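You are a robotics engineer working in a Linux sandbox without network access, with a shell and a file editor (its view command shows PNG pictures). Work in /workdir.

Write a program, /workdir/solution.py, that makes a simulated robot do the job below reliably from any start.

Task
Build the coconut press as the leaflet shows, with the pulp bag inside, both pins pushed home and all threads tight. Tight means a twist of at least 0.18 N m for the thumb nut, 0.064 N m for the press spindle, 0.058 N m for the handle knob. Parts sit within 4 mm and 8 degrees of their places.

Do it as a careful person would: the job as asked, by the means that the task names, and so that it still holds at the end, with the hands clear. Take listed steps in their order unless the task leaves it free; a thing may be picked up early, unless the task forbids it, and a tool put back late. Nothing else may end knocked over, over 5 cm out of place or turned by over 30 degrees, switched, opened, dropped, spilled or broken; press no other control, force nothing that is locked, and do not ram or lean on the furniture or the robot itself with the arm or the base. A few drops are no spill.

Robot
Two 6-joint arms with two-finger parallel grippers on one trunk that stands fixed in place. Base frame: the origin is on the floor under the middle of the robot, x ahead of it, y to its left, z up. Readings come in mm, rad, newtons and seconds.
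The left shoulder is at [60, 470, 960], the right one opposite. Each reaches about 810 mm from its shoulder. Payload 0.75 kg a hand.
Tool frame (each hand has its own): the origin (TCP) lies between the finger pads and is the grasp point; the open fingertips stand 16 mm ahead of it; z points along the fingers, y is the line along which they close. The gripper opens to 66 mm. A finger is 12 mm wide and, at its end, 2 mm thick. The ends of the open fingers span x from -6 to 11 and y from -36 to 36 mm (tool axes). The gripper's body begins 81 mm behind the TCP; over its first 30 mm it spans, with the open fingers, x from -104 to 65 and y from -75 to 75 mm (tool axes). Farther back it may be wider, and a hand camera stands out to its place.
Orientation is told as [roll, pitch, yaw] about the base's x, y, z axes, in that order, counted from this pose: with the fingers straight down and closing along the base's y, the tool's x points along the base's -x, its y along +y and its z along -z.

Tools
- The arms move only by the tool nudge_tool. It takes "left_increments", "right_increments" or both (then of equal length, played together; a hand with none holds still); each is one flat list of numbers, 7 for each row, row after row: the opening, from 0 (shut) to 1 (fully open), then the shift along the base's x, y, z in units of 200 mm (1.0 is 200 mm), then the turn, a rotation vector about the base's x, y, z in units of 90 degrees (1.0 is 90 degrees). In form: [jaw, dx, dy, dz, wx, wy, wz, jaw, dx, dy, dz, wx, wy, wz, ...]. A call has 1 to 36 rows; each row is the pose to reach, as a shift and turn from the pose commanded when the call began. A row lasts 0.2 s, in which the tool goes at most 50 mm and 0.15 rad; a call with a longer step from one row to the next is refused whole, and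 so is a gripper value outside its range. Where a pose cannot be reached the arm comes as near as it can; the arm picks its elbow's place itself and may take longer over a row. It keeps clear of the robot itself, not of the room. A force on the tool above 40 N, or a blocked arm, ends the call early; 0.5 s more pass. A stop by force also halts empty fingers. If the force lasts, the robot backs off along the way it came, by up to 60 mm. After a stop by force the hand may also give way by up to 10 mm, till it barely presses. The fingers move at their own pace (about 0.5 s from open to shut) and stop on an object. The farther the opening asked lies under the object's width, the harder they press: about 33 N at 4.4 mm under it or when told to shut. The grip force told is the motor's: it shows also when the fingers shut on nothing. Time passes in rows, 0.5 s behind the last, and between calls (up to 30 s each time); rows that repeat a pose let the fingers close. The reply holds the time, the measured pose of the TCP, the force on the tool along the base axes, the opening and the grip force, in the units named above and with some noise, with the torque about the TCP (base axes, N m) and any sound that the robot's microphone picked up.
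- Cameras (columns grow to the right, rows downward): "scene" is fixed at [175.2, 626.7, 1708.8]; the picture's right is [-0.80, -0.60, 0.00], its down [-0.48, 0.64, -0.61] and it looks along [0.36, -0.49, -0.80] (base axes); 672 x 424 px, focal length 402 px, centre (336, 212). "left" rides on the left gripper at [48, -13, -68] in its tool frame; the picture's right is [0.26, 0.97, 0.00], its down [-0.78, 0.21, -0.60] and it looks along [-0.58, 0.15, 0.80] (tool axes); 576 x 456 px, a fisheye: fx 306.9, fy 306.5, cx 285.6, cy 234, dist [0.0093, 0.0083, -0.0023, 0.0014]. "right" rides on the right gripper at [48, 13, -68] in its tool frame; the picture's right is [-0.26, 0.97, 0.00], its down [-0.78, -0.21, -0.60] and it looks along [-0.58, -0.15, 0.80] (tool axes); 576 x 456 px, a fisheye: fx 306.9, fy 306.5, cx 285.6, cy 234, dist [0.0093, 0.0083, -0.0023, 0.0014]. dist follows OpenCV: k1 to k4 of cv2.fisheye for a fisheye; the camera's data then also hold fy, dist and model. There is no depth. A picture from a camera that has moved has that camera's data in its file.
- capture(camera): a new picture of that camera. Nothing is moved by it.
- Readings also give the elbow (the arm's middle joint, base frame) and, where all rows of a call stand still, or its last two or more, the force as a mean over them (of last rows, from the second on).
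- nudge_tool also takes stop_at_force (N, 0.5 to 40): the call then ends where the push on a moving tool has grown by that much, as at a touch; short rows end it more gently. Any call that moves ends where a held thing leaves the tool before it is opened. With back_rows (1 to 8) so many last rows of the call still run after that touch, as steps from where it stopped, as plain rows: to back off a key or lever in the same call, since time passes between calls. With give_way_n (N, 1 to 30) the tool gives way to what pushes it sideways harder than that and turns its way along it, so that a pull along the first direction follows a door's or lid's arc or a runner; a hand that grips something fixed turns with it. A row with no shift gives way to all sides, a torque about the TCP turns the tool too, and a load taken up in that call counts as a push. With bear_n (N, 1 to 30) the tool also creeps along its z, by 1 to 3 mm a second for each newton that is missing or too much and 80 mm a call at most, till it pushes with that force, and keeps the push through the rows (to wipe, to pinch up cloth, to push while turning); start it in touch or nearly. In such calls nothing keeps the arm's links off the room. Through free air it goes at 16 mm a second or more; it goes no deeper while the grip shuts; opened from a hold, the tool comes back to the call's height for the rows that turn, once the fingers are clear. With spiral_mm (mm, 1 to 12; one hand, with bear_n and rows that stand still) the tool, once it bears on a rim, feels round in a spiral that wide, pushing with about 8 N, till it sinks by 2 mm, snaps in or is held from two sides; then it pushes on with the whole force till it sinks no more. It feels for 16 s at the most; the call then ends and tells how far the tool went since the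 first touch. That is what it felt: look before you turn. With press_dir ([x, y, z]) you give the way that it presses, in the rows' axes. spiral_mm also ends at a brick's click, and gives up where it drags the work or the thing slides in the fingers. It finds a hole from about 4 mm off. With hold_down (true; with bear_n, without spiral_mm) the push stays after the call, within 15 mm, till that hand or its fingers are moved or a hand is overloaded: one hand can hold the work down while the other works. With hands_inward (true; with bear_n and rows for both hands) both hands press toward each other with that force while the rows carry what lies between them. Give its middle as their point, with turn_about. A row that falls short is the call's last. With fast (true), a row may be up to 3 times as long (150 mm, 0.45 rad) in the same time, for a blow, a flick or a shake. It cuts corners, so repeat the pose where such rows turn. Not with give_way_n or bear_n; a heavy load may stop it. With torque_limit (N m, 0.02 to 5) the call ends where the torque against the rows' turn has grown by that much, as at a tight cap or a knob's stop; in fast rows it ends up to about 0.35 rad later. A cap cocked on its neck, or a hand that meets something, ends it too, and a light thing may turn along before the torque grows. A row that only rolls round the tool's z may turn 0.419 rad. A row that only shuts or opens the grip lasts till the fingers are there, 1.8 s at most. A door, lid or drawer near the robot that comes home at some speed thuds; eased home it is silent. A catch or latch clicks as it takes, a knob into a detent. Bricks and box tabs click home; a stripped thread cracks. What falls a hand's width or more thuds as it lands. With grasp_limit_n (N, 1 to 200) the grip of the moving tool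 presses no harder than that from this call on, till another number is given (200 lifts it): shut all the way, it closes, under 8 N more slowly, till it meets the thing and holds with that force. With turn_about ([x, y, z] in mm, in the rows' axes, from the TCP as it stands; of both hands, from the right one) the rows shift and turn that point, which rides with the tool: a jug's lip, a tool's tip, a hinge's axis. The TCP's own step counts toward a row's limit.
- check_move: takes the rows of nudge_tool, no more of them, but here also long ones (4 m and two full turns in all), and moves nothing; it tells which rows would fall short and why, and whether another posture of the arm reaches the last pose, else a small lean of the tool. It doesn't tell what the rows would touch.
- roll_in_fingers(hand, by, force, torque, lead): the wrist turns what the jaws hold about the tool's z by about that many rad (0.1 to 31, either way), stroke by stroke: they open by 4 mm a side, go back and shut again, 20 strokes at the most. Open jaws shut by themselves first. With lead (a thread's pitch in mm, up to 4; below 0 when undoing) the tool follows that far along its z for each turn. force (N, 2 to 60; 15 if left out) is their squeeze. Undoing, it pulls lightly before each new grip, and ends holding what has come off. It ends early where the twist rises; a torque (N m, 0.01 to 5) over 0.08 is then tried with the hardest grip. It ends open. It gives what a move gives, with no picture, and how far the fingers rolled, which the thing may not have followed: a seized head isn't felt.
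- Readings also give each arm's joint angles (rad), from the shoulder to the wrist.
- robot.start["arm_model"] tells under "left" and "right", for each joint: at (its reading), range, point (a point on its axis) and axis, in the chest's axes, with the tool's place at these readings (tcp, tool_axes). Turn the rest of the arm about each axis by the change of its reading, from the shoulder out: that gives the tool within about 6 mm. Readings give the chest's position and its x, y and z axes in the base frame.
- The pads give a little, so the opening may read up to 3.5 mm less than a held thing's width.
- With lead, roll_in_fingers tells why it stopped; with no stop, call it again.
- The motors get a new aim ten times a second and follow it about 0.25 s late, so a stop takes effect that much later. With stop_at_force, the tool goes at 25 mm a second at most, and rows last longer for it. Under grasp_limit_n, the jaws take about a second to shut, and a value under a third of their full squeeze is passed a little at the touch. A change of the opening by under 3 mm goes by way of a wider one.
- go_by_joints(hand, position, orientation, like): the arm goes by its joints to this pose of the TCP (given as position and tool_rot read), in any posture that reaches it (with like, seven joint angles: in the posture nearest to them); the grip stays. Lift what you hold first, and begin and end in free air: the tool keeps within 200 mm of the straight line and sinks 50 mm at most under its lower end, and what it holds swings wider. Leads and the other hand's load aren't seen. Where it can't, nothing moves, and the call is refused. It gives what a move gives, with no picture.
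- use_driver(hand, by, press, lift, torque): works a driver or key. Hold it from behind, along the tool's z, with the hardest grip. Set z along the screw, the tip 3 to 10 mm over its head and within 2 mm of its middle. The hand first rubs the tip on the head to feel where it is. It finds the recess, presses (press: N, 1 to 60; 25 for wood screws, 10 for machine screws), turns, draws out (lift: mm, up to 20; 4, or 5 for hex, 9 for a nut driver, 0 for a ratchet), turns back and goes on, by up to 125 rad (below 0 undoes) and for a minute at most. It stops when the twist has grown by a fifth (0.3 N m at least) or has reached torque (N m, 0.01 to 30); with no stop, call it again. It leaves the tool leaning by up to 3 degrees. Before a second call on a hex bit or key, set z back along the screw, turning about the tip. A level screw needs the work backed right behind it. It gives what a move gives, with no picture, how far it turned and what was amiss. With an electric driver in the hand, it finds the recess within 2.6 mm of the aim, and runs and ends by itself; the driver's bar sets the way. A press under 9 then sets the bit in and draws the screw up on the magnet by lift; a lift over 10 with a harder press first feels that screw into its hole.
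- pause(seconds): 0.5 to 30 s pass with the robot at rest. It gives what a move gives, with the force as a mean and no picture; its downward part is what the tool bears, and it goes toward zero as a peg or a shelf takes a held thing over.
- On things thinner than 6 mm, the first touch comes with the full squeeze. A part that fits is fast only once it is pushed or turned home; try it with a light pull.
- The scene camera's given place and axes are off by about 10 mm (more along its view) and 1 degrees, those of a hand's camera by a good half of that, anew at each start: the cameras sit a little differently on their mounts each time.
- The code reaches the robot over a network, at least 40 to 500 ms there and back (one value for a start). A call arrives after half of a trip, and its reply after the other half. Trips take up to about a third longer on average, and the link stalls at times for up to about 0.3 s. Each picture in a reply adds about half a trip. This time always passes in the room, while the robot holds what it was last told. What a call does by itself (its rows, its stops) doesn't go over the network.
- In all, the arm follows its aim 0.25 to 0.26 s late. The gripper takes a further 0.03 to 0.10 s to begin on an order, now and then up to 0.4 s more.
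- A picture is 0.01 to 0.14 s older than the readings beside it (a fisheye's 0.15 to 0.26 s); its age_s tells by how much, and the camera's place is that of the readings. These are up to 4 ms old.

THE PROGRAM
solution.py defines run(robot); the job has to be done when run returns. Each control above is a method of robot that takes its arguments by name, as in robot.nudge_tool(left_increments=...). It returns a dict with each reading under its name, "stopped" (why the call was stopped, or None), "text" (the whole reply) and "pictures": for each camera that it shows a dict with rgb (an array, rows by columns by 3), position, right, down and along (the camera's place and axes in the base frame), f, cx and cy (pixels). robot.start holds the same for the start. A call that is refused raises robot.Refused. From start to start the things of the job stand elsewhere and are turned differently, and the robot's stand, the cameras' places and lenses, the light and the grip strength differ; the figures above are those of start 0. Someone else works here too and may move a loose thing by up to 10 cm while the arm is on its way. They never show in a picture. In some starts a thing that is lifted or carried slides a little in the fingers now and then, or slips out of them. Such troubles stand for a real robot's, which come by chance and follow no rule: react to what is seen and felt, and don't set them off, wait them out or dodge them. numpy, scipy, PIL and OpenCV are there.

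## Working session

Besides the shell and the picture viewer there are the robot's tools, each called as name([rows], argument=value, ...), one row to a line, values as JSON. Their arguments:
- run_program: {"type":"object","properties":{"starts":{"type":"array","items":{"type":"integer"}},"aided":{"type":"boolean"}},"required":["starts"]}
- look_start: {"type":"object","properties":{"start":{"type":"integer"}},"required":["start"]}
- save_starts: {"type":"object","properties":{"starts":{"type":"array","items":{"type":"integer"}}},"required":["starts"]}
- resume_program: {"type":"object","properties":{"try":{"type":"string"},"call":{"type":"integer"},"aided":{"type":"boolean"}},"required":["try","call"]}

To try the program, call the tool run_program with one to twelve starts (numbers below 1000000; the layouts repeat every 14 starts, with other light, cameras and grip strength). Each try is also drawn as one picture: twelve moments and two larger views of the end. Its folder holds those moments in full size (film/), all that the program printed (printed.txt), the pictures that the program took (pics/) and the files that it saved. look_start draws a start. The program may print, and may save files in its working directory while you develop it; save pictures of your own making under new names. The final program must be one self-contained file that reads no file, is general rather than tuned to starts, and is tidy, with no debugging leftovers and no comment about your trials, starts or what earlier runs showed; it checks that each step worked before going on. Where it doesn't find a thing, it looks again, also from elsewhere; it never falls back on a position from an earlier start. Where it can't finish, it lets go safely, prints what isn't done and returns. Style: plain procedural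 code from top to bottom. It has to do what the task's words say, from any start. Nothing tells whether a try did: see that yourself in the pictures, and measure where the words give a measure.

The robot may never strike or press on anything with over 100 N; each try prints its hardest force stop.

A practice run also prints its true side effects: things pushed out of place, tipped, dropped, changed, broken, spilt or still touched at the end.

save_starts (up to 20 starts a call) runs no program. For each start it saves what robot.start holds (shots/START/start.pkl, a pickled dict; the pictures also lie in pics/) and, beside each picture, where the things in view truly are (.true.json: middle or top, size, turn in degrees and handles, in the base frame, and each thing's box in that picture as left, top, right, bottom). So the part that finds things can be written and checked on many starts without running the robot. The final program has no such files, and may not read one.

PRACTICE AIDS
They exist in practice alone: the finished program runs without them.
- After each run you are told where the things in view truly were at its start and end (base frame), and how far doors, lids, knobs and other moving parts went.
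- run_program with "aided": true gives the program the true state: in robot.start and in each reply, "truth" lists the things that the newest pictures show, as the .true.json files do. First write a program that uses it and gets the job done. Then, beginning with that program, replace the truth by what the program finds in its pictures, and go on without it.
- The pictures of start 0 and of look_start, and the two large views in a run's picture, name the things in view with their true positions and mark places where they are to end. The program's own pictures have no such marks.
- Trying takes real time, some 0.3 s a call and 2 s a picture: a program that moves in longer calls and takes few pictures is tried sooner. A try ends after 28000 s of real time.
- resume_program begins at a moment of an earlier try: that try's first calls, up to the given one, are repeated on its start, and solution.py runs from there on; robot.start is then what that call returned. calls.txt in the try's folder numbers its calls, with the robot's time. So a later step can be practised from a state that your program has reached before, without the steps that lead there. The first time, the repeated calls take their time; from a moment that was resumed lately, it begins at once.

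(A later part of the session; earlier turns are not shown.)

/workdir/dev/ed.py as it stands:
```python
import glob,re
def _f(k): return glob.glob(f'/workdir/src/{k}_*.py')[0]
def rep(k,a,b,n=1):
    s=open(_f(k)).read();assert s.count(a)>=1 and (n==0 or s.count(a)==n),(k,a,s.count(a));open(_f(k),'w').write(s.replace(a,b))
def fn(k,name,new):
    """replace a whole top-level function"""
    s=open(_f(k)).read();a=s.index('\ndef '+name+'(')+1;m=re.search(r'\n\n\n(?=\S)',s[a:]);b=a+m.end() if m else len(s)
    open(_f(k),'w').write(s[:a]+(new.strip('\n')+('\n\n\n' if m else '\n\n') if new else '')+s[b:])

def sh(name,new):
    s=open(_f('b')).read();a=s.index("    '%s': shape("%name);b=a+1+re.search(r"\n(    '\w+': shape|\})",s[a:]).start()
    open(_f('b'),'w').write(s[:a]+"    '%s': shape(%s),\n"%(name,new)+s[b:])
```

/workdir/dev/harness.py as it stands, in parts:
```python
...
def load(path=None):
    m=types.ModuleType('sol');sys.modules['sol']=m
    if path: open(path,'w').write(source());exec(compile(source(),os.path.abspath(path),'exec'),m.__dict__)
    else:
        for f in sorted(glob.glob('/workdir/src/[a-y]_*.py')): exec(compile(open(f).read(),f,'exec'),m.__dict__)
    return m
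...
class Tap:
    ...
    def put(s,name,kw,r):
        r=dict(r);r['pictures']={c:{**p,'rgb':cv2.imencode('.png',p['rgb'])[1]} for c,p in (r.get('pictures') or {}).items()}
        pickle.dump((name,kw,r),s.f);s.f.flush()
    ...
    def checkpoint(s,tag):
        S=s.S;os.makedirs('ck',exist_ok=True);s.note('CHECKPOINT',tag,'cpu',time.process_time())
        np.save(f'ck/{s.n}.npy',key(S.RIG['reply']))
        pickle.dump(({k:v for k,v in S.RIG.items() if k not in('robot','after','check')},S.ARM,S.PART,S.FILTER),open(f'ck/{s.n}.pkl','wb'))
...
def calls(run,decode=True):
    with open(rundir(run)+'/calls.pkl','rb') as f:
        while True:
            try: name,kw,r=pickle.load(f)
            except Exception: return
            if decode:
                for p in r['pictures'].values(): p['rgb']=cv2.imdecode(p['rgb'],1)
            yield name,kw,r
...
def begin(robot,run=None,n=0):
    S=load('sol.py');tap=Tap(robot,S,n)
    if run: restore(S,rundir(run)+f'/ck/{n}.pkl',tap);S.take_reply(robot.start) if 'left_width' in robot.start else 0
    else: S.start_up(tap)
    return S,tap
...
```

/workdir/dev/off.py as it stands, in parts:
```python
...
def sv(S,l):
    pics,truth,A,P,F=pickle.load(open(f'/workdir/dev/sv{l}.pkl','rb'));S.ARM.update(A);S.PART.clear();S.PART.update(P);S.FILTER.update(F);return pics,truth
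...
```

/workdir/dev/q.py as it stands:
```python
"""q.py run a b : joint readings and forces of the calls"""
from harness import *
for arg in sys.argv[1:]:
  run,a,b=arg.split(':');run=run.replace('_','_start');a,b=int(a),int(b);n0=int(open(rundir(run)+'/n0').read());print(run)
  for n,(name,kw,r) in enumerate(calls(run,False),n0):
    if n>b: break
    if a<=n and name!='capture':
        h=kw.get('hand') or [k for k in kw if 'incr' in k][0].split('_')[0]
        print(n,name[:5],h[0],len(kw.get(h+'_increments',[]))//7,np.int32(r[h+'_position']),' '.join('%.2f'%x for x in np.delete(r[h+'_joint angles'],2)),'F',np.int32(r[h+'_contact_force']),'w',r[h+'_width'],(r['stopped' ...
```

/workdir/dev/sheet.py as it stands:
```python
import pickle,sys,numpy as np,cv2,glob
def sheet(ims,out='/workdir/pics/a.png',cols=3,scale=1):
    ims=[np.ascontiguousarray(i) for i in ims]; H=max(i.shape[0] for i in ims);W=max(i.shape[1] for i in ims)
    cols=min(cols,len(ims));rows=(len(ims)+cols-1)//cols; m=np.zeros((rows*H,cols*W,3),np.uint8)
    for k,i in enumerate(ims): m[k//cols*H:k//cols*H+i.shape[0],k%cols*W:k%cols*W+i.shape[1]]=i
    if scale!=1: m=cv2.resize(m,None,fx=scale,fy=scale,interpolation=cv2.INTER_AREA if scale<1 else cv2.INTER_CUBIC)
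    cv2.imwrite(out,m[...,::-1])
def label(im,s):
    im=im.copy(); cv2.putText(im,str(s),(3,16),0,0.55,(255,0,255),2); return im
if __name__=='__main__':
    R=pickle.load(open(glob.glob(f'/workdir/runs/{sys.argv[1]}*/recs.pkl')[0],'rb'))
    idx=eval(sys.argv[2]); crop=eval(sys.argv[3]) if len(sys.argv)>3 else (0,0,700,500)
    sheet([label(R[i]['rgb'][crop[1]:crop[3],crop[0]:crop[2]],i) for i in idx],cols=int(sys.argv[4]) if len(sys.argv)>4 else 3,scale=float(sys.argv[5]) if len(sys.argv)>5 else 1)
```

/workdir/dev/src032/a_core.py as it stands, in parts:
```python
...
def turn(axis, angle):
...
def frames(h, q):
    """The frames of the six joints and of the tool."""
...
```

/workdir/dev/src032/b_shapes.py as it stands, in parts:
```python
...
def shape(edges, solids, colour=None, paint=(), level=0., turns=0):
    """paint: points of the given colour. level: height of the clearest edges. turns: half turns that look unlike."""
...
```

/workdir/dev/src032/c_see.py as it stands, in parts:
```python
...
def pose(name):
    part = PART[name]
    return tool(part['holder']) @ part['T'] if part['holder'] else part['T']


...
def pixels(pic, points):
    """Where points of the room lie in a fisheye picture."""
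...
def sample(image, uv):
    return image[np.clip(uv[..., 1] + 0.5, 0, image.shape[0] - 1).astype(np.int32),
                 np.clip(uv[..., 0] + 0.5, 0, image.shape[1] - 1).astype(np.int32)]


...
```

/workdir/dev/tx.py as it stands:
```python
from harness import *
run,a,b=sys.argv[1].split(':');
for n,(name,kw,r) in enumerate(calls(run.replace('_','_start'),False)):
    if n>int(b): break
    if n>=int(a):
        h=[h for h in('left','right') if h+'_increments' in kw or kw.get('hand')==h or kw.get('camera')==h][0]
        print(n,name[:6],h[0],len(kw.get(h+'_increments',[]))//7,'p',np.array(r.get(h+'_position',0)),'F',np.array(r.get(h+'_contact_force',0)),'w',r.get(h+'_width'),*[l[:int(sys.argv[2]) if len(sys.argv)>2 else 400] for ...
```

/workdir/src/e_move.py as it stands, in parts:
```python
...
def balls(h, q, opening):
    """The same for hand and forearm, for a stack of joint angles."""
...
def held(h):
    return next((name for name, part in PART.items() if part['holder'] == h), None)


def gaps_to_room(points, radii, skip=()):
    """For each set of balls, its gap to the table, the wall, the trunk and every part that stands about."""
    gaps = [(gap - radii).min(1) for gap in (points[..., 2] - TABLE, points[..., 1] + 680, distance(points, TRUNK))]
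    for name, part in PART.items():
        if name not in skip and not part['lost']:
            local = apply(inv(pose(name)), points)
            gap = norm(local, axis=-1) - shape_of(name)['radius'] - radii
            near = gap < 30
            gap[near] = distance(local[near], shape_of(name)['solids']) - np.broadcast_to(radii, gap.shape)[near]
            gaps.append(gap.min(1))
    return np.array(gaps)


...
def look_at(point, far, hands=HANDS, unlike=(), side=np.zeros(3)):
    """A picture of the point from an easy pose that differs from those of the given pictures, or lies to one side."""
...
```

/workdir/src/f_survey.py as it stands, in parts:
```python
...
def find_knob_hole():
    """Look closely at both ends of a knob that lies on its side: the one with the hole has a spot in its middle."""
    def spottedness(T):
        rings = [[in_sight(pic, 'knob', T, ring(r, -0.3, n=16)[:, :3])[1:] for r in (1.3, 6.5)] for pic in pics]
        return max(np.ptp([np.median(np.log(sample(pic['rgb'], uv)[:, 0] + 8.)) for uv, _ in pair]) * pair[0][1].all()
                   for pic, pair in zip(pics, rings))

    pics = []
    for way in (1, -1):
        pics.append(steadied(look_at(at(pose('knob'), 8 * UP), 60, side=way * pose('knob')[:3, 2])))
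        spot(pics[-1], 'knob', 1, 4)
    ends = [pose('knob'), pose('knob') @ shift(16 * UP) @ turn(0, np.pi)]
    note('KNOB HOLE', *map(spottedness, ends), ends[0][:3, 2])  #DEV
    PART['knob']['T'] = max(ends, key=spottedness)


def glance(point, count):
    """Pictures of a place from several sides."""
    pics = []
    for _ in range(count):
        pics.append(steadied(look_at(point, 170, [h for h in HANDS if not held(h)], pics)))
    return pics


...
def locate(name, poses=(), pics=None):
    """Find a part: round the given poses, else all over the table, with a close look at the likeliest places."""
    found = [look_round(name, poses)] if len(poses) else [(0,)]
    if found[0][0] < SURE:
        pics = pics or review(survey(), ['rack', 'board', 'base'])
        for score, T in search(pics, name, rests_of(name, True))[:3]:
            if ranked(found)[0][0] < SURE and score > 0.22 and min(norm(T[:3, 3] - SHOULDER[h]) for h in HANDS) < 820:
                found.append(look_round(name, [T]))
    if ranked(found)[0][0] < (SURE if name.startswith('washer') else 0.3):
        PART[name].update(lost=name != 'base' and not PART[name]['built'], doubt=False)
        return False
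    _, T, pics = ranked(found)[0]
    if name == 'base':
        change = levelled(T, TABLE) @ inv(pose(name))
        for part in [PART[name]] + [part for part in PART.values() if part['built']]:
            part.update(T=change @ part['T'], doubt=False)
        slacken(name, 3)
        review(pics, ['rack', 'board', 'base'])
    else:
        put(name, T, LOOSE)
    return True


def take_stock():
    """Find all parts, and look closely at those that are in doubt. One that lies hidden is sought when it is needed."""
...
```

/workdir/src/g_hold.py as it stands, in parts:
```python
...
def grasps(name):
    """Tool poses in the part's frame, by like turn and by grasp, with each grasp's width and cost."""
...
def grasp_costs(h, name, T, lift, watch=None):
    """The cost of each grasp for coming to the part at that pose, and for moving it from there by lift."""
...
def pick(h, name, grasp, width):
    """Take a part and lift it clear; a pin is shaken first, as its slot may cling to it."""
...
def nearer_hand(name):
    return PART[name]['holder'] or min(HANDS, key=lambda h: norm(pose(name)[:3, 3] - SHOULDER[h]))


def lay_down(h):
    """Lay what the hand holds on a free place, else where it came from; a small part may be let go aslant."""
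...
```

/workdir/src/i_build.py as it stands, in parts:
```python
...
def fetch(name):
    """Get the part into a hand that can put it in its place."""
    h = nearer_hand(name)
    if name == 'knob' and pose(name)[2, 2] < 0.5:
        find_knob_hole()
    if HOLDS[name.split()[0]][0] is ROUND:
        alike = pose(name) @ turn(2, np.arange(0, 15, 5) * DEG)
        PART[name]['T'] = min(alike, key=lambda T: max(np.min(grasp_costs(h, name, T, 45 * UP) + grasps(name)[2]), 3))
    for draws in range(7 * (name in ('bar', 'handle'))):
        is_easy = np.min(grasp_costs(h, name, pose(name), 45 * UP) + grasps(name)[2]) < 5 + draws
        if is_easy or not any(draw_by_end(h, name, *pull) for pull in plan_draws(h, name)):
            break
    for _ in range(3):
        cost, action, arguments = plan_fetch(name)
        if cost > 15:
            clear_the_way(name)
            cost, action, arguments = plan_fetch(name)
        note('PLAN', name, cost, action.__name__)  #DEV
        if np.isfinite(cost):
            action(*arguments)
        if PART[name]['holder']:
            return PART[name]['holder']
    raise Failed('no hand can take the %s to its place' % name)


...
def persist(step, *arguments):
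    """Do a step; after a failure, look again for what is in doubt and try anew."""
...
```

```bash
cd /workdir/dev; python - <<'E'
from ed import *
rep('i',"""    if name == 'knob' and pose(name)[2, 2] < 0.5:
        find_knob_hole()
""","")
rep('f',"""        put(name, T, LOOSE)
    return True
""","""        put(name, T, LOOSE)
    if name == 'knob' and T[2, 2] < 0.5:
        find_knob_hole()
    return True
""")
rep('f',"look_at(at(pose('knob'), 8 * UP), 60, side=","look_at(at(pose('knob'), 8 * UP), 60, free_hands(), side=")
rep('f',"[h for h in HANDS if not held(h)]","free_hands()")
rep('e','''def gaps_to_room(''','''def free_hands():
    return [h for h in HANDS if not held(h)]


def gaps_to_room(''')
E
sed -n 60,83p harness.py | cut -c1-200
cat > /workdir/solution.py <<'E'
import sys;sys.path.insert(0,'/workdir/dev')
from harness import *
@guarded
def run(robot):
    S,tap=begin(robot);S.RIG['check']=tap.checkpoint
    S.persist(S.take_stock);tap.checkpoint('stock')
    def attempt(f,*a):
        try: S.persist(f,*a)
        except S.Failed as e: print('FAILED',a,e)
    def lift(name):
        poses,widths,own=S.grasps(name)
        if S.HOLDS[name.split()[0]][0] is S.ROUND:
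            S.PART[name]['T']=min(S.pose(name)@S.turn(2,np.arange(0,15,5)*S.DEG),key=lambda T:max(np.min(S.grasp_costs(S.nearer_hand(name),name,T,45*S.UP)+own),3))
        h=S.nearer_hand(name);c=S.grasp_costs(h,name,S.pose(name),45*S.UP)+own;i,k=np.unravel_index(c.argmin(),c.shape);print(name,'cost',c.min())
        if np.isfinite(c.min()): S.pick(h,name,poses[i,k],widths[k]);S.lay_down(h)
    odd=[n for n in ('knob','nut 1','nut 2','washer 1','washer 2') if S.pose(n)[2,2]<.96 and not S.PART[n]['lost']]
    print([(n,S.pose(n)[:3,2].round(2).tolist()) for n in odd])
    for n in odd:
        attempt(S.move_aside,n);tap.checkpoint('moved '+n)
        S.locate(n,[S.pose(n)]);print(n,'after',S.pose(n)[:3,2].round(2));S.look_at(S.pose(n)[:3,3],70)
    if S.pose('spindle')[0,3]>650: attempt(lift,'spindle')
    attempt(lift,'pin 1')
    tap.checkpoint('end')
E
```

```text
        r=dict(s.L[n][2]);r['pictures']={c:{**p,'rgb':cv2.imdecode(p['rgb'],1)} for c,p in r['pictures'].items()};s.truth=r.get('truth');return r
    def __getattr__(s,name):
        def call(**kw):
            if name=='go_by_joints' and s.L[s.n+1][0]!=name: raise s.Refused()
            s.n+=1
            if s.n>=len(s.L) or s.L[s.n][0]!=name: raise s.End(f'diverged at {s.n}: {name}')
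            return s.get(s.n)
        return call
def packed(pics): return [{**{k:v for k,v in p.items() if k not in('grain','clear')},'rgb':cv2.imencode('.png',p['rgb'])[1]} for p in pics]
def unpacked(S,pics):
    for p in pics: p['rgb']=cv2.imdecode(p['rgb'],1);S.attend(p)
    return pics

def begin(robot,run=None,n=0):
    S=load('sol.py');tap=Tap(robot,S,n)
    if run: restore(S,rundir(run)+f'/ck/{n}.pkl',tap);S.take_reply(robot.start) if 'left_width' in robot.start else 0
    else: S.start_up(tap)
    return S,tap
def stream(path):
    with open(path,'rb') as f:
        while True:
            try: yield pickle.load(f)
            except Exception: return
def short(e): return '%s: %s @ %s'%(type(e).__name__,e,' '.join('%s:%d'%(f.name,f.lineno) for f in traceback.extract_tb(e.__traceback__)[1:]))
```

run_program(starts=[70,76,84,90,98,104,71,81,82,78], aided=true)

```text
start 70: the program ran to its end; ended at 179 s after 88 calls; force stops 0; side effects: none; picture: runs/033_start70/film.png
truly, at the start (base frame, mm): press base middle [609.0, 31.0, 775.0], turned 7.0 degrees; square column middle [626.0, -292.0, 839.0], turned -90.0 degrees; locking pin middle [451.0, -262.0, 766.0], turned -90.0 degrees; thick washer middle [700.0, -364.0, 753.0], turned -147.0 degrees; square column middle [626.0, -362.0, 839.0], turned -90.0 degrees; locking pin middle [451.0, -318.0, 766.0], turned -90.0 degrees; thick washer middle [435.0, -2.0, 743.0], turned 174.0 degrees; milk cup middle [381.0, 415.0, 762.0], turned -155.0 degrees; little sieve middle [497.0, 500.0, 752.0], turned 132.0 degrees; spouted pan middle [643.0, 459.0, 759.0], turned 151.0 degrees; drain dish middle [654.0, 244.0, 763.0], turned -90.0 degrees; perforated barrel middle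 [494.0, 241.0, 785.0], turned 2.0 degrees; pulp bag middle [423.0, 84.0, 767.0], turned -179.0 degrees; pressure disc middle [481.0, 403.0, 770.0], turned -90.0 degrees; cross bar middle [753.0, -333.0, 755.0], turned -60.0 degrees; turning handle middle [564.0, -341.0, 764.0], turned 71.0 degrees
truly, at the end (base frame, mm): press base middle [609.0, 31.0, 775.0], turned 7.0 degrees; square column middle [626.0, -292.0, 839.0], turned -90.0 degrees; locking pin middle [451.0, -262.0, 766.0], turned -90.0 degrees; thick washer middle [700.0, -364.0, 753.0], turned -147.0 degrees; square column middle [626.0, -362.0, 839.0], turned -90.0 degrees; locking pin middle [451.0, -318.0, 766.0], turned -90.0 degrees; thick washer middle [435.0, -2.0, 743.0], turned 174.0 degrees; milk cup middle [381.0, 415.0, 762.0], turned -155.0 degrees; little sieve middle [497.0, 500.0, 752.0], turned 132.0 degrees; spouted pan middle [643.0, 459.0, 759.0], turned 151.0 degrees; drain dish middle [654.0, 244.0, 763.0], turned -90.0 degrees; perforated barrel middle [494.0, 241.0, 785.0], turned 2.0 degrees; pulp bag middle [423.0, 84.0, 767.0], turned -179.0 degrees; pressure disc middle [481.0, 403.0, 770.0], turned -90.0 degrees; cross bar middle [753.0, -333.0, 755.0], turned -60.0 degrees; turning handle middle [564.0, -341.0, 764.0], turned 71.0 degrees
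TypeError: can't multiply sequence by non-int of type 'numpy.bool' @ run:6 persist:2332 take_stock:1387

start 76: the program ran to its end; ended at 155 s after 86 calls; force stops 0; side effects: none; picture: runs/033_start76/film.png
truly, at the start (base frame, mm): press base middle [484.0, -22.0, 775.0], turned -3.0 degrees; square column middle [526.0, -342.0, 839.0], turned -90.0 degrees; locking pin middle [351.0, -312.0, 766.0], turned -90.0 degrees; thick washer middle [264.0, -345.0, 743.0], turned -70.0 degrees; square column middle [526.0, -412.0, 839.0], turned -90.0 degrees; locking pin middle [351.0, -368.0, 766.0], turned -90.0 degrees; thick washer middle [315.0, 26.0, 743.0], turned 141.0 degrees; milk cup middle [458.0, 446.0, 756.0], turned -69.0 degrees; little sieve middle [300.0, 110.0, 757.0], turned -171.0 degrees; spouted pan middle [534.0, 340.0, 759.0], turned -90.0 degrees; drain dish middle [554.0, 194.0, 763.0], turned -90.0 degrees; perforated barrel middle [428.0, 188.0, 785.0], turned -90.0 degrees; pulp bag middle [448.0, -198.0, 777.0], turned -130.0 degrees; pressure disc middle [285.0, 317.0, 768.0], turned -8.0 degrees; cross bar middle [659.0, -367.0, 761.0], turned -171.0 degrees; turning handle middle [337.0, -484.0, 753.0], turned -82.0 degrees
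truly, at the end (base frame, mm): press base middle [484.0, -22.0, 775.0], turned -3.0 degrees; square column middle [526.0, -342.0, 839.0], turned -90.0 degrees; locking pin middle [351.0, -312.0, 766.0], turned -90.0 degrees; thick washer middle [264.0, -345.0, 743.0], turned -70.0 degrees; square column middle [526.0, -412.0, 839.0], turned -90.0 degrees; locking pin middle [351.0, -368.0, 766.0], turned -90.0 degrees; thick washer middle [315.0, 26.0, 743.0], turned 141.0 degrees; little sieve middle [300.0, 110.0, 757.0], turned -171.0 degrees; spouted pan middle [534.0, 340.0, 759.0], turned -90.0 degrees; drain dish middle [554.0, 194.0, 763.0], turned -90.0 degrees; perforated barrel middle [428.0, 188.0, 785.0], turned -90.0 degrees; pulp bag middle [448.0, -198.0, 777.0], turned -130.0 degrees; pressure disc middle [285.0, 317.0, 768.0], turned -8.0 degrees; cross bar middle [659.0, -367.0, 761.0], turned -171.0 degrees; turning handle middle [337.0, -484.0, 753.0], turned -82.0 degrees; thumb nut middle [671.0, -169.0, 747.0], turned 87.0 degrees
TypeError: can't multiply sequence by non-int of type 'numpy.bool' @ run:6 persist:2332 take_stock:1387

start 84: the program ran to its end; ended at 196 s after 88 calls; force stops 0; side effects: none; picture: runs/033_start84/film.png
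truly, at the start (base frame, mm): press base middle [609.0, 31.0, 775.0], turned 7.0 degrees; square column middle [626.0, -292.0, 839.0], turned -90.0 degrees; locking pin middle [451.0, -262.0, 766.0], turned -90.0 degrees; thick washer middle [700.0, -364.0, 753.0], turned -147.0 degrees; square column middle [626.0, -362.0, 839.0], turned -90.0 degrees; locking pin middle [451.0, -318.0, 766.0], turned -90.0 degrees; thick washer middle [435.0, -2.0, 743.0], turned 174.0 degrees; milk cup middle [381.0, 415.0, 762.0], turned -155.0 degrees; little sieve middle [497.0, 500.0, 752.0], turned 132.0 degrees; spouted pan middle [643.0, 458.0, 759.0], turned 151.0 degrees; drain dish middle [654.0, 244.0, 763.0], turned -90.0 degrees; perforated barrel middle [494.0, 241.0, 785.0], turned 2.0 degrees; pulp bag middle [423.0, 84.0, 767.0], turned -179.0 degrees; pressure disc middle [481.0, 403.0, 770.0], turned -90.0 degrees; cross bar middle [753.0, -333.0, 755.0], turned -60.0 degrees; turning handle middle [564.0, -341.0, 764.0], turned 71.0 degrees
truly, at the end (base frame, mm): press base middle [609.0, 31.0, 775.0], turned 7.0 degrees; square column middle [626.0, -292.0, 839.0], turned -90.0 degrees; locking pin middle [451.0, -262.0, 766.0], turned -90.0 degrees; thick washer middle [700.0, -364.0, 753.0], turned -147.0 degrees; square column middle [626.0, -362.0, 839.0], turned -90.0 degrees; locking pin middle [451.0, -318.0, 766.0], turned -90.0 degrees; thick washer middle [435.0, -2.0, 743.0], turned 174.0 degrees; milk cup middle [381.0, 415.0, 762.0], turned -155.0 degrees; little sieve middle [497.0, 500.0, 752.0], turned 132.0 degrees; spouted pan middle [643.0, 458.0, 759.0], turned 151.0 degrees; drain dish middle [654.0, 244.0, 763.0], turned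 -90.0 degrees; perforated barrel middle [494.0, 241.0, 785.0], turned 2.0 degrees; pulp bag middle [423.0, 84.0, 767.0], turned -179.0 degrees; pressure disc middle [481.0, 403.0, 770.0], turned -90.0 degrees; cross bar middle [753.0, -333.0, 755.0], turned -60.0 degrees; turning handle middle [564.0, -341.0, 764.0], turned 71.0 degrees
TypeError: can't multiply sequence by non-int of type 'numpy.bool' @ run:6 persist:2332 take_stock:1387

start 90: the program ran to its end; ended at 175 s after 86 calls; force stops 0; side effects: none; picture: runs/033_start90/film.png
truly, at the start (base frame, mm): press base middle [484.0, -22.0, 775.0], turned -3.0 degrees; square column middle [526.0, -342.0, 839.0], turned -90.0 degrees; locking pin middle [351.0, -312.0, 766.0], turned -90.0 degrees; thick washer middle [264.0, -345.0, 743.0], turned -70.0 degrees; square column middle [526.0, -412.0, 839.0], turned -90.0 degrees; locking pin middle [351.0, -368.0, 766.0], turned -90.0 degrees; thick washer middle [315.0, 26.0, 743.0], turned 141.0 degrees; milk cup middle [458.0, 446.0, 756.0], turned -69.0 degrees; little sieve middle [300.0, 110.0, 757.0], turned -171.0 degrees; spouted pan middle [534.0, 340.0, 759.0], turned -90.0 degrees; drain dish middle [554.0, 194.0, 763.0], turned -90.0 degrees; perforated barrel middle [428.0, 188.0, 785.0], turned -90.0 degrees; pulp bag middle [448.0, -198.0, 777.0], turned -130.0 degrees; pressure disc middle [285.0, 317.0, 768.0], turned -8.0 degrees; cross bar middle [659.0, -367.0, 761.0], turned -171.0 degrees; turning handle middle [337.0, -484.0, 753.0], turned -82.0 degrees
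truly, at the end (base frame, mm): press base middle [484.0, -22.0, 775.0], turned -3.0 degrees; square column middle [526.0, -342.0, 839.0], turned -90.0 degrees; locking pin middle [351.0, -312.0, 766.0], turned -90.0 degrees; thick washer middle [264.0, -345.0, 743.0], turned -70.0 degrees; square column middle [526.0, -412.0, 839.0], turned -90.0 degrees; locking pin middle [351.0, -368.0, 766.0], turned -90.0 degrees; thick washer middle [315.0, 26.0, 743.0], turned 141.0 degrees; milk cup middle [458.0, 446.0, 756.0], turned -69.0 degrees; little sieve middle [300.0, 110.0, 757.0], turned -171.0 degrees; spouted pan middle [534.0, 340.0, 759.0], turned -90.0 degrees; drain dish middle [554.0, 194.0, 763.0], turned -90.0 degrees; perforated barrel middle [428.0, 188.0, 785.0], turned -90.0 degrees; pulp bag middle [448.0, -198.0, 777.0], turned -130.0 degrees; pressure disc middle [285.0, 317.0, 768.0], turned -8.0 degrees; cross bar middle [659.0, -367.0, 761.0], turned -171.0 degrees; turning handle middle [337.0, -484.0, 753.0], turned -82.0 degrees
TypeError: can't multiply sequence by non-int of type 'numpy.bool' @ run:6 persist:2332 take_stock:1387

start 98: the program ran to its end; ended at 174 s after 88 calls; force stops 0; side effects: none; picture: runs/033_start98/film.png
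truly, at the start (base frame, mm): press base middle [609.0, 31.0, 775.0], turned 7.0 degrees; square column middle [626.0, -292.0, 839.0], turned -90.0 degrees; locking pin middle [451.0, -262.0, 766.0], turned -90.0 degrees; thick washer middle [700.0, -364.0, 753.0], turned -147.0 degrees; square column middle [626.0, -362.0, 839.0], turned -90.0 degrees; locking pin middle [451.0, -318.0, 766.0], turned -90.0 degrees; thick washer middle [435.0, -2.0, 743.0], turned 174.0 degrees; milk cup middle [381.0, 415.0, 762.0], turned -155.0 degrees; little sieve middle [497.0, 500.0, 752.0], turned 132.0 degrees; spouted pan middle [643.0, 458.0, 759.0], turned 151.0 degrees; drain dish middle [654.0, 244.0, 763.0], turned -90.0 degrees; perforated barrel middle [494.0, 241.0, 785.0], turned 2.0 degrees; pulp bag middle [423.0, 84.0, 767.0], turned -179.0 degrees; pressure disc middle [481.0, 403.0, 770.0], turned -90.0 degrees; cross bar middle [753.0, -333.0, 755.0], turned -60.0 degrees; turning handle middle [564.0, -341.0, 764.0], turned 71.0 degrees
truly, at the end (base frame, mm): press base middle [609.0, 31.0, 775.0], turned 7.0 degrees; square column middle [626.0, -292.0, 839.0], turned -90.0 degrees; locking pin middle [451.0, -262.0, 766.0], turned -90.0 degrees; thick washer middle [700.0, -364.0, 753.0], turned -147.0 degrees; square column middle [626.0, -362.0, 839.0], turned -90.0 degrees; locking pin middle [451.0, -318.0, 766.0], turned -90.0 degrees; thick washer middle [435.0, -2.0, 743.0], turned 174.0 degrees; milk cup middle [381.0, 415.0, 762.0], turned -155.0 degrees; little sieve middle [497.0, 500.0, 752.0], turned 132.0 degrees; spouted pan middle [643.0, 458.0, 759.0], turned 151.0 degrees; drain dish middle [654.0, 244.0, 763.0], turned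 -90.0 degrees; perforated barrel middle [494.0, 241.0, 785.0], turned 2.0 degrees; pulp bag middle [423.0, 84.0, 767.0], turned -179.0 degrees; pressure disc middle [481.0, 403.0, 770.0], turned -90.0 degrees; cross bar middle [753.0, -333.0, 755.0], turned -60.0 degrees; turning handle middle [564.0, -341.0, 764.0], turned 71.0 degrees
TypeError: can't multiply sequence by non-int of type 'numpy.bool' @ run:6 persist:2332 take_stock:1387

start 104: the program ran to its end; ended at 161 s after 86 calls; force stops 0; side effects: none; picture: runs/033_start104/film.png
truly, at the start (base frame, mm): press base middle [484.0, -22.0, 775.0], turned -3.0 degrees; square column middle [526.0, -342.0, 839.0], turned -90.0 degrees; locking pin middle [351.0, -312.0, 766.0], turned -90.0 degrees; thick washer middle [264.0, -345.0, 743.0], turned -70.0 degrees; square column middle [526.0, -412.0, 839.0], turned -90.0 degrees; locking pin middle [351.0, -368.0, 766.0], turned -90.0 degrees; thick washer middle [315.0, 26.0, 743.0], turned 141.0 degrees; milk cup middle [458.0, 446.0, 756.0], turned -69.0 degrees; little sieve middle [300.0, 110.0, 757.0], turned -171.0 degrees; spouted pan middle [534.0, 340.0, 759.0], turned -90.0 degrees; drain dish middle [554.0, 194.0, 763.0], turned -90.0 degrees; perforated barrel middle [428.0, 188.0, 785.0], turned -90.0 degrees; pulp bag middle [448.0, -198.0, 777.0], turned -130.0 degrees; pressure disc middle [285.0, 317.0, 768.0], turned -8.0 degrees; cross bar middle [659.0, -367.0, 761.0], turned -171.0 degrees; turning handle middle [337.0, -484.0, 753.0], turned -82.0 degrees
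truly, at the end (base frame, mm): press base middle [484.0, -22.0, 775.0], turned -3.0 degrees; square column middle [526.0, -342.0, 839.0], turned -90.0 degrees; locking pin middle [351.0, -312.0, 766.0], turned -90.0 degrees; thick washer middle [264.0, -345.0, 743.0], turned -70.0 degrees; square column middle [526.0, -412.0, 839.0], turned -90.0 degrees; locking pin middle [351.0, -368.0, 766.0], turned -90.0 degrees; thick washer middle [315.0, 26.0, 743.0], turned 141.0 degrees; milk cup middle [458.0, 446.0, 756.0], turned -69.0 degrees; little sieve middle [300.0, 110.0, 757.0], turned -171.0 degrees; spouted pan middle [534.0, 340.0, 759.0], turned -90.0 degrees; drain dish middle [554.0, 194.0, 763.0], turned -90.0 degrees; perforated barrel middle [428.0, 188.0, 785.0], turned -90.0 degrees; pulp bag middle [448.0, -198.0, 777.0], turned -130.0 degrees; pressure disc middle [285.0, 317.0, 768.0], turned -8.0 degrees; cross bar middle [659.0, -367.0, 761.0], turned -171.0 degrees; turning handle middle [337.0, -484.0, 753.0], turned -82.0 degrees
TypeError: can't multiply sequence by non-int of type 'numpy.bool' @ run:6 persist:2332 take_stock:1387

start 71: the program ran to its end; ended at 293 s after 121 calls; force stops 2, the hardest at 40 N; side effects: none; picture: runs/033_start71/film.png
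truly, at the start (base frame, mm): press base middle [516.0, 42.0, 775.0], turned -90.0 degrees; square column middle [576.0, -292.0, 839.0], turned -90.0 degrees; locking pin middle [401.0, -262.0, 766.0], turned -90.0 degrees; thick washer middle [373.0, -406.0, 750.0], turned -167.0 degrees; square column middle [576.0, -362.0, 839.0], turned -90.0 degrees; locking pin middle [401.0, -318.0, 766.0], turned -90.0 degrees; thick washer middle [387.0, -299.0, 753.0], turned -89.0 degrees; milk cup middle [369.0, 61.0, 756.0], turned -83.0 degrees; little sieve middle [451.0, 500.0, 752.0], turned -160.0 degrees; spouted pan middle [601.0, 409.0, 759.0], turned -106.0 degrees; drain dish middle [604.0, 244.0, 763.0], turned -90.0 degrees; perforated barrel middle [349.0, 245.0, 785.0], turned -161.0 degrees; pulp bag middle [335.0, -128.0, 776.0], turned 160.0 degrees; pressure disc middle [339.0, 385.0, 769.0], turned 7.0 degrees; cross bar middle [680.0, -151.0, 755.0], turned -85.0 degrees; turning handle middle [311.0, -288.0, 746.0], turned 86.0 degrees
truly, at the end (base frame, mm): press base middle [516.0, 42.0, 775.0], turned -90.0 degrees; square column middle [576.0, -292.0, 839.0], turned -90.0 degrees; locking pin middle [401.0, -262.0, 766.0], turned -88.0 degrees; thick washer middle [435.0, -531.0, 743.0], turned 169.0 degrees; square column middle [576.0, -362.0, 839.0], turned -90.0 degrees; locking pin middle [401.0, -317.0, 766.0], turned -92.0 degrees; thick washer middle [387.0, -299.0, 753.0], turned -89.0 degrees; milk cup middle [369.0, 61.0, 756.0], turned -83.0 degrees; little sieve middle [451.0, 500.0, 752.0], turned -160.0 degrees; spouted pan middle [601.0, 409.0, 759.0], turned -106.0 degrees; drain dish middle [604.0, 244.0, 763.0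], turned -90.0 degrees; perforated barrel middle [349.0, 245.0, 785.0], turned -161.0 degrees; pulp bag middle [335.0, -128.0, 776.0], turned 160.0 degrees; pressure disc middle [339.0, 385.0, 769.0], turned 7.0 degrees; cross bar middle [680.0, -151.0, 755.0], turned -86.0 degrees; turning handle middle [311.0, -288.0, 746.0], turned 86.0 degrees
[('washer 2', [-0.04, -0.78, 0.63])]
Failed: the right arm was stopped on its way @ run:20 locate:1353 look_round:1344 glance:1338 look_at:1156 travel:1089

start 81: the program ran to its end; ended at 159 s after 86 calls; force stops 0; side effects: none; picture: runs/033_start81/film.png
truly, at the start (base frame, mm): press base middle [603.0, 29.0, 775.0], turned -13.0 degrees; square column middle [626.0, -292.0, 839.0], turned -90.0 degrees; locking pin middle [451.0, -262.0, 766.0], turned -90.0 degrees; thick washer middle [544.0, -147.0, 753.0], turned -13.0 degrees; square column middle [626.0, -362.0, 839.0], turned -90.0 degrees; locking pin middle [451.0, -318.0, 766.0], turned -90.0 degrees; thick washer middle [717.0, -474.0, 743.0], turned -19.0 degrees; milk cup middle [379.0, 408.0, 762.0], turned -23.0 degrees; little sieve middle [409.0, 203.0, 762.0], turned 110.0 degrees; spouted pan middle [650.0, 471.0, 757.0], turned -75.0 degrees; drain dish middle [654.0, 244.0, 763.0], turned -90.0 degrees; perforated barrel middle [535.0, 261.0, 785.0], turned -174.0 degrees; pulp bag middle [420.0, -166.0, 777.0], turned 15.0 degrees; pressure disc middle [494.0, 493.0, 765.0], turned -118.0 degrees; cross bar middle [691.0, -262.0, 767.0], turned -90.0 degrees; turning handle middle [458.0, -461.0, 746.0], turned -68.0 degrees
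truly, at the end (base frame, mm): press base middle [603.0, 29.0, 775.0], turned -13.0 degrees; square column middle [626.0, -292.0, 839.0], turned -90.0 degrees; locking pin middle [451.0, -262.0, 766.0], turned -90.0 degrees; thick washer middle [544.0, -147.0, 753.0], turned -13.0 degrees; square column middle [626.0, -362.0, 839.0], turned -90.0 degrees; locking pin middle [451.0, -318.0, 766.0], turned -90.0 degrees; thick washer middle [717.0, -474.0, 743.0], turned -19.0 degrees; milk cup middle [379.0, 408.0, 762.0], turned -23.0 degrees; little sieve middle [409.0, 203.0, 762.0], turned 110.0 degrees; spouted pan middle [650.0, 471.0, 757.0], turned -75.0 degrees; drain dish middle [654.0, 244.0, 763.0], turned -90.0 degrees; perforated barrel middle [535.0, 261.0, 785.0], turned -174.0 degrees; pulp bag middle [420.0, -166.0, 777.0], turned 15.0 degrees; pressure disc middle [494.0, 493.0, 765.0], turned -118.0 degrees; cross bar middle [691.0, -262.0, 767.0], turned -90.0 degrees; turning handle middle [458.0, -461.0, 746.0], turned -68.0 degrees
TypeError: can't multiply sequence by non-int of type 'numpy.bool' @ run:6 persist:2332 take_stock:1387

start 82: the program ran to its end; ended at 493 s after 205 calls; force stops 0; side effects: none; picture: runs/033_start82/film.png
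truly, at the start (base frame, mm): press base middle [461.0, -22.0, 775.0], turned -90.0 degrees; square column middle [526.0, -342.0, 839.0], turned -90.0 degrees; locking pin middle [351.0, -312.0, 766.0], turned -90.0 degrees; thick washer middle [484.0, -521.0, 743.0], turned -70.0 degrees; square column middle [526.0, -412.0, 839.0], turned -90.0 degrees; locking pin middle [351.0, -368.0, 766.0], turned -90.0 degrees; thick washer middle [427.0, -513.0, 743.0], turned -23.0 degrees; milk cup middle [300.0, 245.0, 766.0], turned -178.0 degrees; little sieve middle [352.0, 447.0, 752.0], turned -10.0 degrees; spouted pan middle [522.0, 413.0, 758.0], turned -106.0 degrees; drain dish middle [566.0, 205.0, 763.0], turned -83.0 degrees; perforated barrel middle [428.0, 188.0, 785.0], turned -90.0 degrees; pulp bag middle [323.0, -481.0, 773.0], turned -51.0 degrees; pressure disc middle [294.0, 71.0, 760.0], turned -75.0 degrees; cross bar middle [591.0, -312.0, 767.0], turned -90.0 degrees; turning handle middle [685.0, -260.0, 746.0], turned 50.0 degrees
truly, at the end (base frame, mm): press base middle [461.0, -22.0, 775.0], turned -90.0 degrees; square column middle [526.0, -343.0, 839.0], turned -90.0 degrees; locking pin middle [302.0, -38.0, 748.0], turned -150.0 degrees; thick washer middle [484.0, -521.0, 743.0], turned -70.0 degrees; square column middle [526.0, -413.0, 839.0], turned -90.0 degrees; locking pin middle [351.0, -369.0, 766.0], turned -91.0 degrees; thick washer middle [427.0, -513.0, 743.0], turned -23.0 degrees; milk cup middle [300.0, 245.0, 766.0], turned -178.0 degrees; little sieve middle [352.0, 447.0, 752.0], turned -10.0 degrees; spouted pan middle [522.0, 413.0, 758.0], turned -106.0 degrees; drain dish middle [566.0, 205.0, 763.0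], turned -83.0 degrees; perforated barrel middle [428.0, 188.0, 785.0], turned -90.0 degrees; pulp bag middle [323.0, -482.0, 773.0], turned -52.0 degrees; pressure disc middle [294.0, 71.0, 760.0], turned -75.0 degrees; cross bar middle [591.0, -312.0, 767.0], turned -90.0 degrees; turning handle middle [685.0, -260.0, 746.0], turned 50.0 degrees
[]
spindle cost 7.91869741258972
pin 1 cost 0.7269516275024225

start 78: the program ran to its end; ended at 170 s after 88 calls; force stops 0; side effects: none; picture: runs/033_start78/film.png
truly, at the start (base frame, mm): press base middle [491.0, 23.0, 775.0], turned -179.0 degrees; square column middle [576.0, -292.0, 839.0], turned -90.0 degrees; locking pin middle [401.0, -262.0, 766.0], turned -90.0 degrees; thick washer middle [390.0, -197.0, 753.0], turned 106.0 degrees; square column middle [576.0, -362.0, 839.0], turned -90.0 degrees; locking pin middle [401.0, -318.0, 766.0], turned -90.0 degrees; thick washer middle [546.0, -128.0, 753.0], turned -147.0 degrees; milk cup middle [384.0, 306.0, 766.0], turned -90.0 degrees; little sieve middle [331.0, 92.0, 752.0], turned -3.0 degrees; spouted pan middle [575.0, 449.0, 759.0], turned 124.0 degrees; drain dish middle [604.0, 244.0, 763.0], turned -90.0 degrees; perforated barrel middle [478.0, 238.0, 785.0], turned -90.0 degrees; pulp bag middle [353.0, -395.0, 777.0], turned 31.0 degrees; pressure disc middle [396.0, 441.0, 770.0], turned -54.0 degrees; cross bar middle [719.0, -266.0, 754.0], turned -65.0 degrees; turning handle middle [682.0, -101.0, 746.0], turned 6.0 degrees
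truly, at the end (base frame, mm): press base middle [491.0, 23.0, 775.0], turned -179.0 degrees; square column middle [576.0, -292.0, 839.0], turned -90.0 degrees; locking pin middle [401.0, -262.0, 766.0], turned -90.0 degrees; thick washer middle [390.0, -197.0, 753.0], turned 106.0 degrees; square column middle [576.0, -362.0, 839.0], turned -90.0 degrees; locking pin middle [401.0, -318.0, 766.0], turned -90.0 degrees; milk cup middle [384.0, 306.0, 766.0], turned -90.0 degrees; little sieve middle [331.0, 92.0, 752.0], turned -3.0 degrees; spouted pan middle [575.0, 449.0, 759.0], turned 124.0 degrees; drain dish middle [604.0, 244.0, 763.0], turned -90.0 degrees; perforated barrel middle [478.0, 238.0, 785.0], turned -90.0 degrees; pulp bag middle [353.0, -395.0, 777.0], turned 31.0 degrees; pressure disc middle [396.0, 441.0, 770.0], turned -54.0 degrees; cross bar middle [719.0, -266.0, 754.0], turned -65.0 degrees; turning handle middle [682.0, -101.0, 746.0], turned 6.0 degrees; thumb nut middle [331.0, -98.0, 747.0], turned 59.0 degrees
TypeError: can't multiply sequence by non-int of type 'numpy.bool' @ run:6 persist:2332 take_stock:1387
```

```bash
cd /workdir/dev; ./L 033_71 84 125 'search knob|STOCK|LOCATE|STOP|grip|FAIL|LAY' | cut -c1-170; python tx.py 033_71:116:121 | cut -c1-90; python q.py 033_71:116:121 | cut -c1-200; echo; ./L 033_82 89 205 'STOCK|LOCATE|STOP|grip|FAIL|LAY' | cut -c1-150
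```

```text
87 search knob [(0.71, 452, -114, 741), (0.0, 387, -322, 750), (0.0, 387, -261, 751), (0.24, 460, 468, 737), (0.0, 387, -270, 753), (0.28, 386, -304, 744), (0.49, 450, -1
98 grip washer 2 21.10 21.60 [-0.2 -0. -0.2]
117 STOPPED stopped in row 33 (right hand): the force on the tool passed its limit at 40 N (the readings are from after the stop); the commanded pose is now the measured 
120 STOPPED stopped in row 5 (right hand): the force on the tool passed its limit at 40 N (the readings are from after the stop); the commanded pose is now the measured o
116 captur r 0 p 0 F 0 w None
117 nudge_ r 35 p [ 370.4 -537.4  922.6] F [ 0.7  2.4 -2.5] w 35.0 stopped in row 33 (righ
118 go_by_ r 0 p [ 370.3 -537.4  922.6] F [ 2.2 -0.4 -2.7] w 35.0
119 go_by_ r 0 p [ 370.1 -537.5  922.4] F [-0.3  0.2 -4.2] w 35.0
120 nudge_ r 6 p [ 378.6 -536.4  917.5] F [ 0.3  2.4 -0.6] w 35.0 stopped in row 5 (right 
121 go_by_ r 0 p [ 378.7 -536.   917.7] F [ 4.9 -2.  -0.3] w 35.0
033_start71
117 nudge r 35 [ 370 -537  922] -0.49 -0.15 2.32 0.63 0.84 1.67 F [ 0  2 -2] w 35.0 stopped in row 33 
118 go_by r 0 [ 370 -537  922] -0.49 -0.15 2.32 0.63 0.84 1.67 F [ 2  0 -2] w 35.0 
119 go_by r 0 [ 370 -537  922] -0.49 -0.15 2.32 0.63 0.84 1.68 F [ 0  0 -4] w 35.0 
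120 nudge r 6 [ 378 -536  917] -0.48 -0.11 2.30 0.66 0.83 1.66 F [0 2 0] w 35.0 stopped in row 5 (
121 go_by r 0 [ 378 -536  917] -0.48 -0.11 2.30 0.66 0.83 1.65 F [ 4 -2  0] w 35.0 

100 grip spindle 25.00 26.20 [-0.2 0. -0.3]
102 LAY spindle 0.22 [356.1 -226.1 774.8]
117 LOCATE spindle 0.38 [323.5 -172.8 757.7] 0.18
175 LOCATE spindle 0.38 [324. -171.8 757.7] 0.12
185 LOCATE spindle 0.45 [324.4 -172.2 755.6] 0.15
195 grip pin 1 14.50 16 [0.1 0. -0.7]
199 LAY pin 1 0.64 [291.6 -19.5 759.]
```

```bash
cd /workdir/dev; python - <<'E'
from off import *
S=load()
q=np.array([[-0.49,-0.15,2.32,0.63,0.84,1.67]])
c,r=S.balls('right',q,35);k=np.argsort(c[0,:,1]-r)[:3];print(c[0,k].round(),r[k]);print([F[0,:3,3].round() for F in S.frames('right',q)[2:]])
for n,(name,kw,r) in enumerate(calls('033_start71',False)):
    if n in(117,120): print(r['text'][:700]);print(np.reshape(kw['right_increments'],(-1,7))[-6:].round(3))
E
python q.py 033_71:110:116 | cut -c1-100; grep -n "120\|117" /workdir/runs/033_start71/calls.txt | cut -c1-100 | tail -3
```

```text
[[ 257. -612.  977.]
 [ 291. -593. 1097.]
 [ 370. -610.  994.]] [35. 42. 24.]
[array([  72., -477., 1266.]), array([ 291., -593., 1096.]), array([ 291., -593., 1096.]), array([ 291., -593., 1096.]), array([ 370., -536.,  922.])]
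t: 287.5
left_position: [257.0, 436.2, 1049.2]
left_tool_rot: [0.037, 0.014, -0.082]
left_contact_force: [0.2, -0.7, -0.4]
left_moment: [-0.04, 0.01, 0.01]
left_width: 65.8
left_gripper_force: 0.1
left_joint angles: [0.204, -0.518, 0.0, 2.093, -0.035, 1.585, 0.12]
left_elbow: [-35.1, 490.0, 1250.0]
right_position: [370.4, -537.4, 922.6]
right_tool_rot: [-0.024, 0.51, -2.571]
right_contact_force: [0.7, 2.4, -2.5]
right_moment: [-0.24, -0.02, -0.14]
right_width: 35.0
right_gripper_force: 0.0
right_joint angles: [-0.494, -0.15, 0.0, 2.318, 0.632, 0.84, 1.672]
right_elbow: [71.9, -477.1, 1266.0]
right joints allow a turn about the tool's z of: [1.396, -4.712]
chest position: [-0.1, 0.0, 960.1]
c
[[ 0.5 -0.3  0.1  0.   0.2  0.2 -1.4]
 [ 0.5 -0.2  0.  -0.   0.2  0.2 -1.4]
 [ 0.5 -0.2  0.  -0.1  0.2  0.2 -1.4]
 [ 0.5 -0.2  0.  -0.1  0.2  0.2 -1.4]
 [ 0.5 -0.2  0.  -0.1  0.2  0.2 -1.4]
 [ 0.5 -0.2  0.  -0.1  0.2  0.2 -1.4]]
t: 291.3
left_position: [257.0, 436.2, 1049.2]
left_tool_rot: [0.037, 0.014, -0.082]
left_contact_force: [-0.4, 0.2, 0.1]
left_moment: [0.01, -0.04, -0.02]
left_width: 65.8
left_gripper_force: 0.1
left_joint angles: [0.204, -0.518, 0.0, 2.093, -0.035, 1.585, 0.12]
left_elbow: [-35.1, 490.0, 1250.0]
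right_position: [378.6, -536.4, 917.5]
right_tool_rot: [-0.037, 0.518, -2.574]
right_contact_force: [0.3, 2.4, -0.6]
right_moment: [-0.48, -0.08, -0.35]
right_width: 35.0
right_gripper_force: 0.1
right_joint angles: [-0.483, -0.112, 0.0, 2.3, 0.656, 0.826, 1.656]
right_elbow: [83.0, -482.2, 1265.0]
right joints allow a turn about the tool's z of: [1.396, -4.712]
chest position: [-0.1, 0.1, 960.1]

[[ 0.5  0.  -0.  -0.   0.   0.  -0. ]
 [ 0.5  0.  -0.  -0.  -0.   0.  -0. ]
 [ 0.5  0.1 -0.1 -0.1 -0.   0.  -0. ]
 [ 0.5  0.1 -0.1 -0.1 -0.   0.  -0. ]
 [ 0.5  0.1 -0.1 -0.1 -0.   0.  -0. ]
 [ 0.5  0.1 -0.1 -0.1 -0.  -0.  -0. ]]
033_start71
110 nudge r 7 [ 436 -530  801] -0.09 0.42 1.93 -0.16 0.86 2.08 F [-3  0 -1] w 35.0 
111 nudge r 8 [ 443 -500  916] -0.07 0.20 1.81 -0.03 1.16 1.75 F [3 0 0] w 35.0 
113 nudge r 30 [ 437 -474  912] 0.26 0.26 1.85 -0.57 1.25 -1.09 F [ 2  1 -1] w 35.0 
115 nudge r 20 [ 433 -543  917] -0.28 0.30 1.68 0.17 1.39 -0.17 F [ 7 13  0] w 35.0 
65:65 117.2 s capture
117:117 287.5 s nudge_tool
120:120 291.3 s nudge_tool
```

```bash
cd /workdir/dev; ls /workdir/runs/033_start71/film | tail -4; python - <<'E'
import cv2
im=cv2.imread('/workdir/runs/033_start71/film.png');print(im.shape);h=im.shape[0];cv2.imwrite('/workdir/pics/a.png',im[int(h*.6):])
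E
```

```text
08_166s.png
09_221s.png
10_248s.png
11_293s.png
(1000, 1280, 3)
```

View /workdir/pics/a.png

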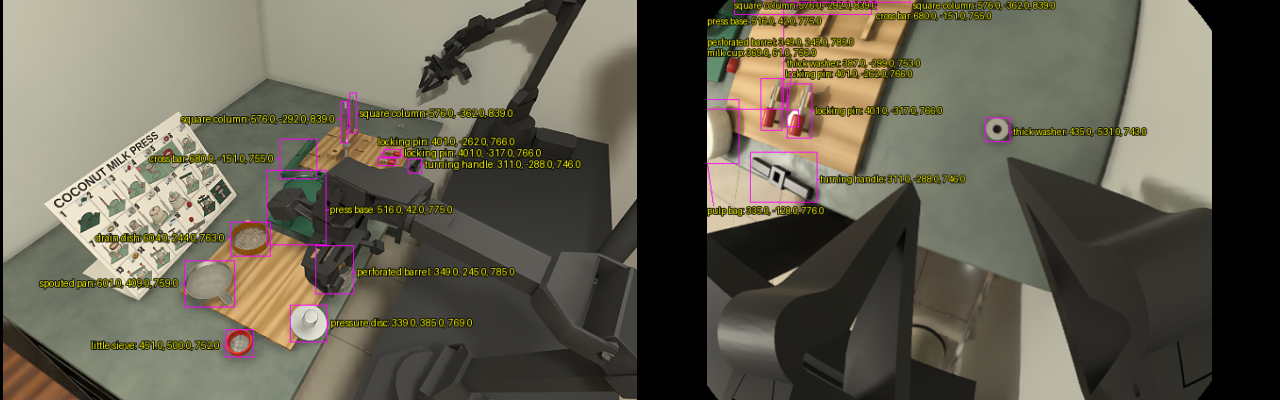

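```bash
cd /workdir/dev; python - <<'E'
from off import *
S=load();ims=[]
for l in range(14):
    pics,truth=sv(S,l);ry=S.pose('rack')[1,3];rx=S.pose('rack')[0,3]
    X,Y=np.meshgrid(np.arange(rx-120,rx+120,4),np.arange(-800,-540,1.),indexing='ij');P=np.dstack([X,Y,740+0*X]);est=[]
    for p in pics:
        if p['camera'][1,3]<-380:
            uv=np.float32(S.pixels(p,P));ok=S.sample(p['clear'],uv);im=np.log(cv2.remap(p['rgb'],uv,None,1).astype(float)+10).sum(-1)
            g=np.abs(im[:,4:]-im[:,:-4])*ok[:,4:]*ok[:,:-4];s=g.sum(0)
            if s.max()>8: est.append(int(Y[0,2+s.argmax()]))
    print(l,round(rx),round(ry),est,np.median(est)-ry, round(S.pose('board')[1,3]))
E
```

```text
0 563 -260 [-644, -644, -643] -384.3099500340781 321
1 510 -265 [-649, -648, -648] -383.2866512558883 316
2 507 -263 [-648, -646, -646] -382.7718893407861 302
3 515 -257 [-644, -641, -641] -384.39185518819494 326
4 460 -311 [-692, -692, -691] -381.4513781330854 270
5 449 -267 [-653, -650, -651] -384.2217440860866 314
6 455 -311 [-697, -695, -694] -383.5111048036116 270
7 509 -265 [-649, -648, -648] -383.36238520397603 325
8 508 -264 [-647, -647, -646] -383.18415043800746 317
9 507 -254 [-639, -637, -637] -382.9054621734764 327
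10 510 -258 [-645, -642, -642] -383.768372810283 323
11 566 -261 [-649, -646, -646] -384.8271748403715 319
12 457 -312 [-695, -695, -694] -382.5029305027799 269
13 460 -313 [-696, -696, -695] -382.7370623612694 268
```

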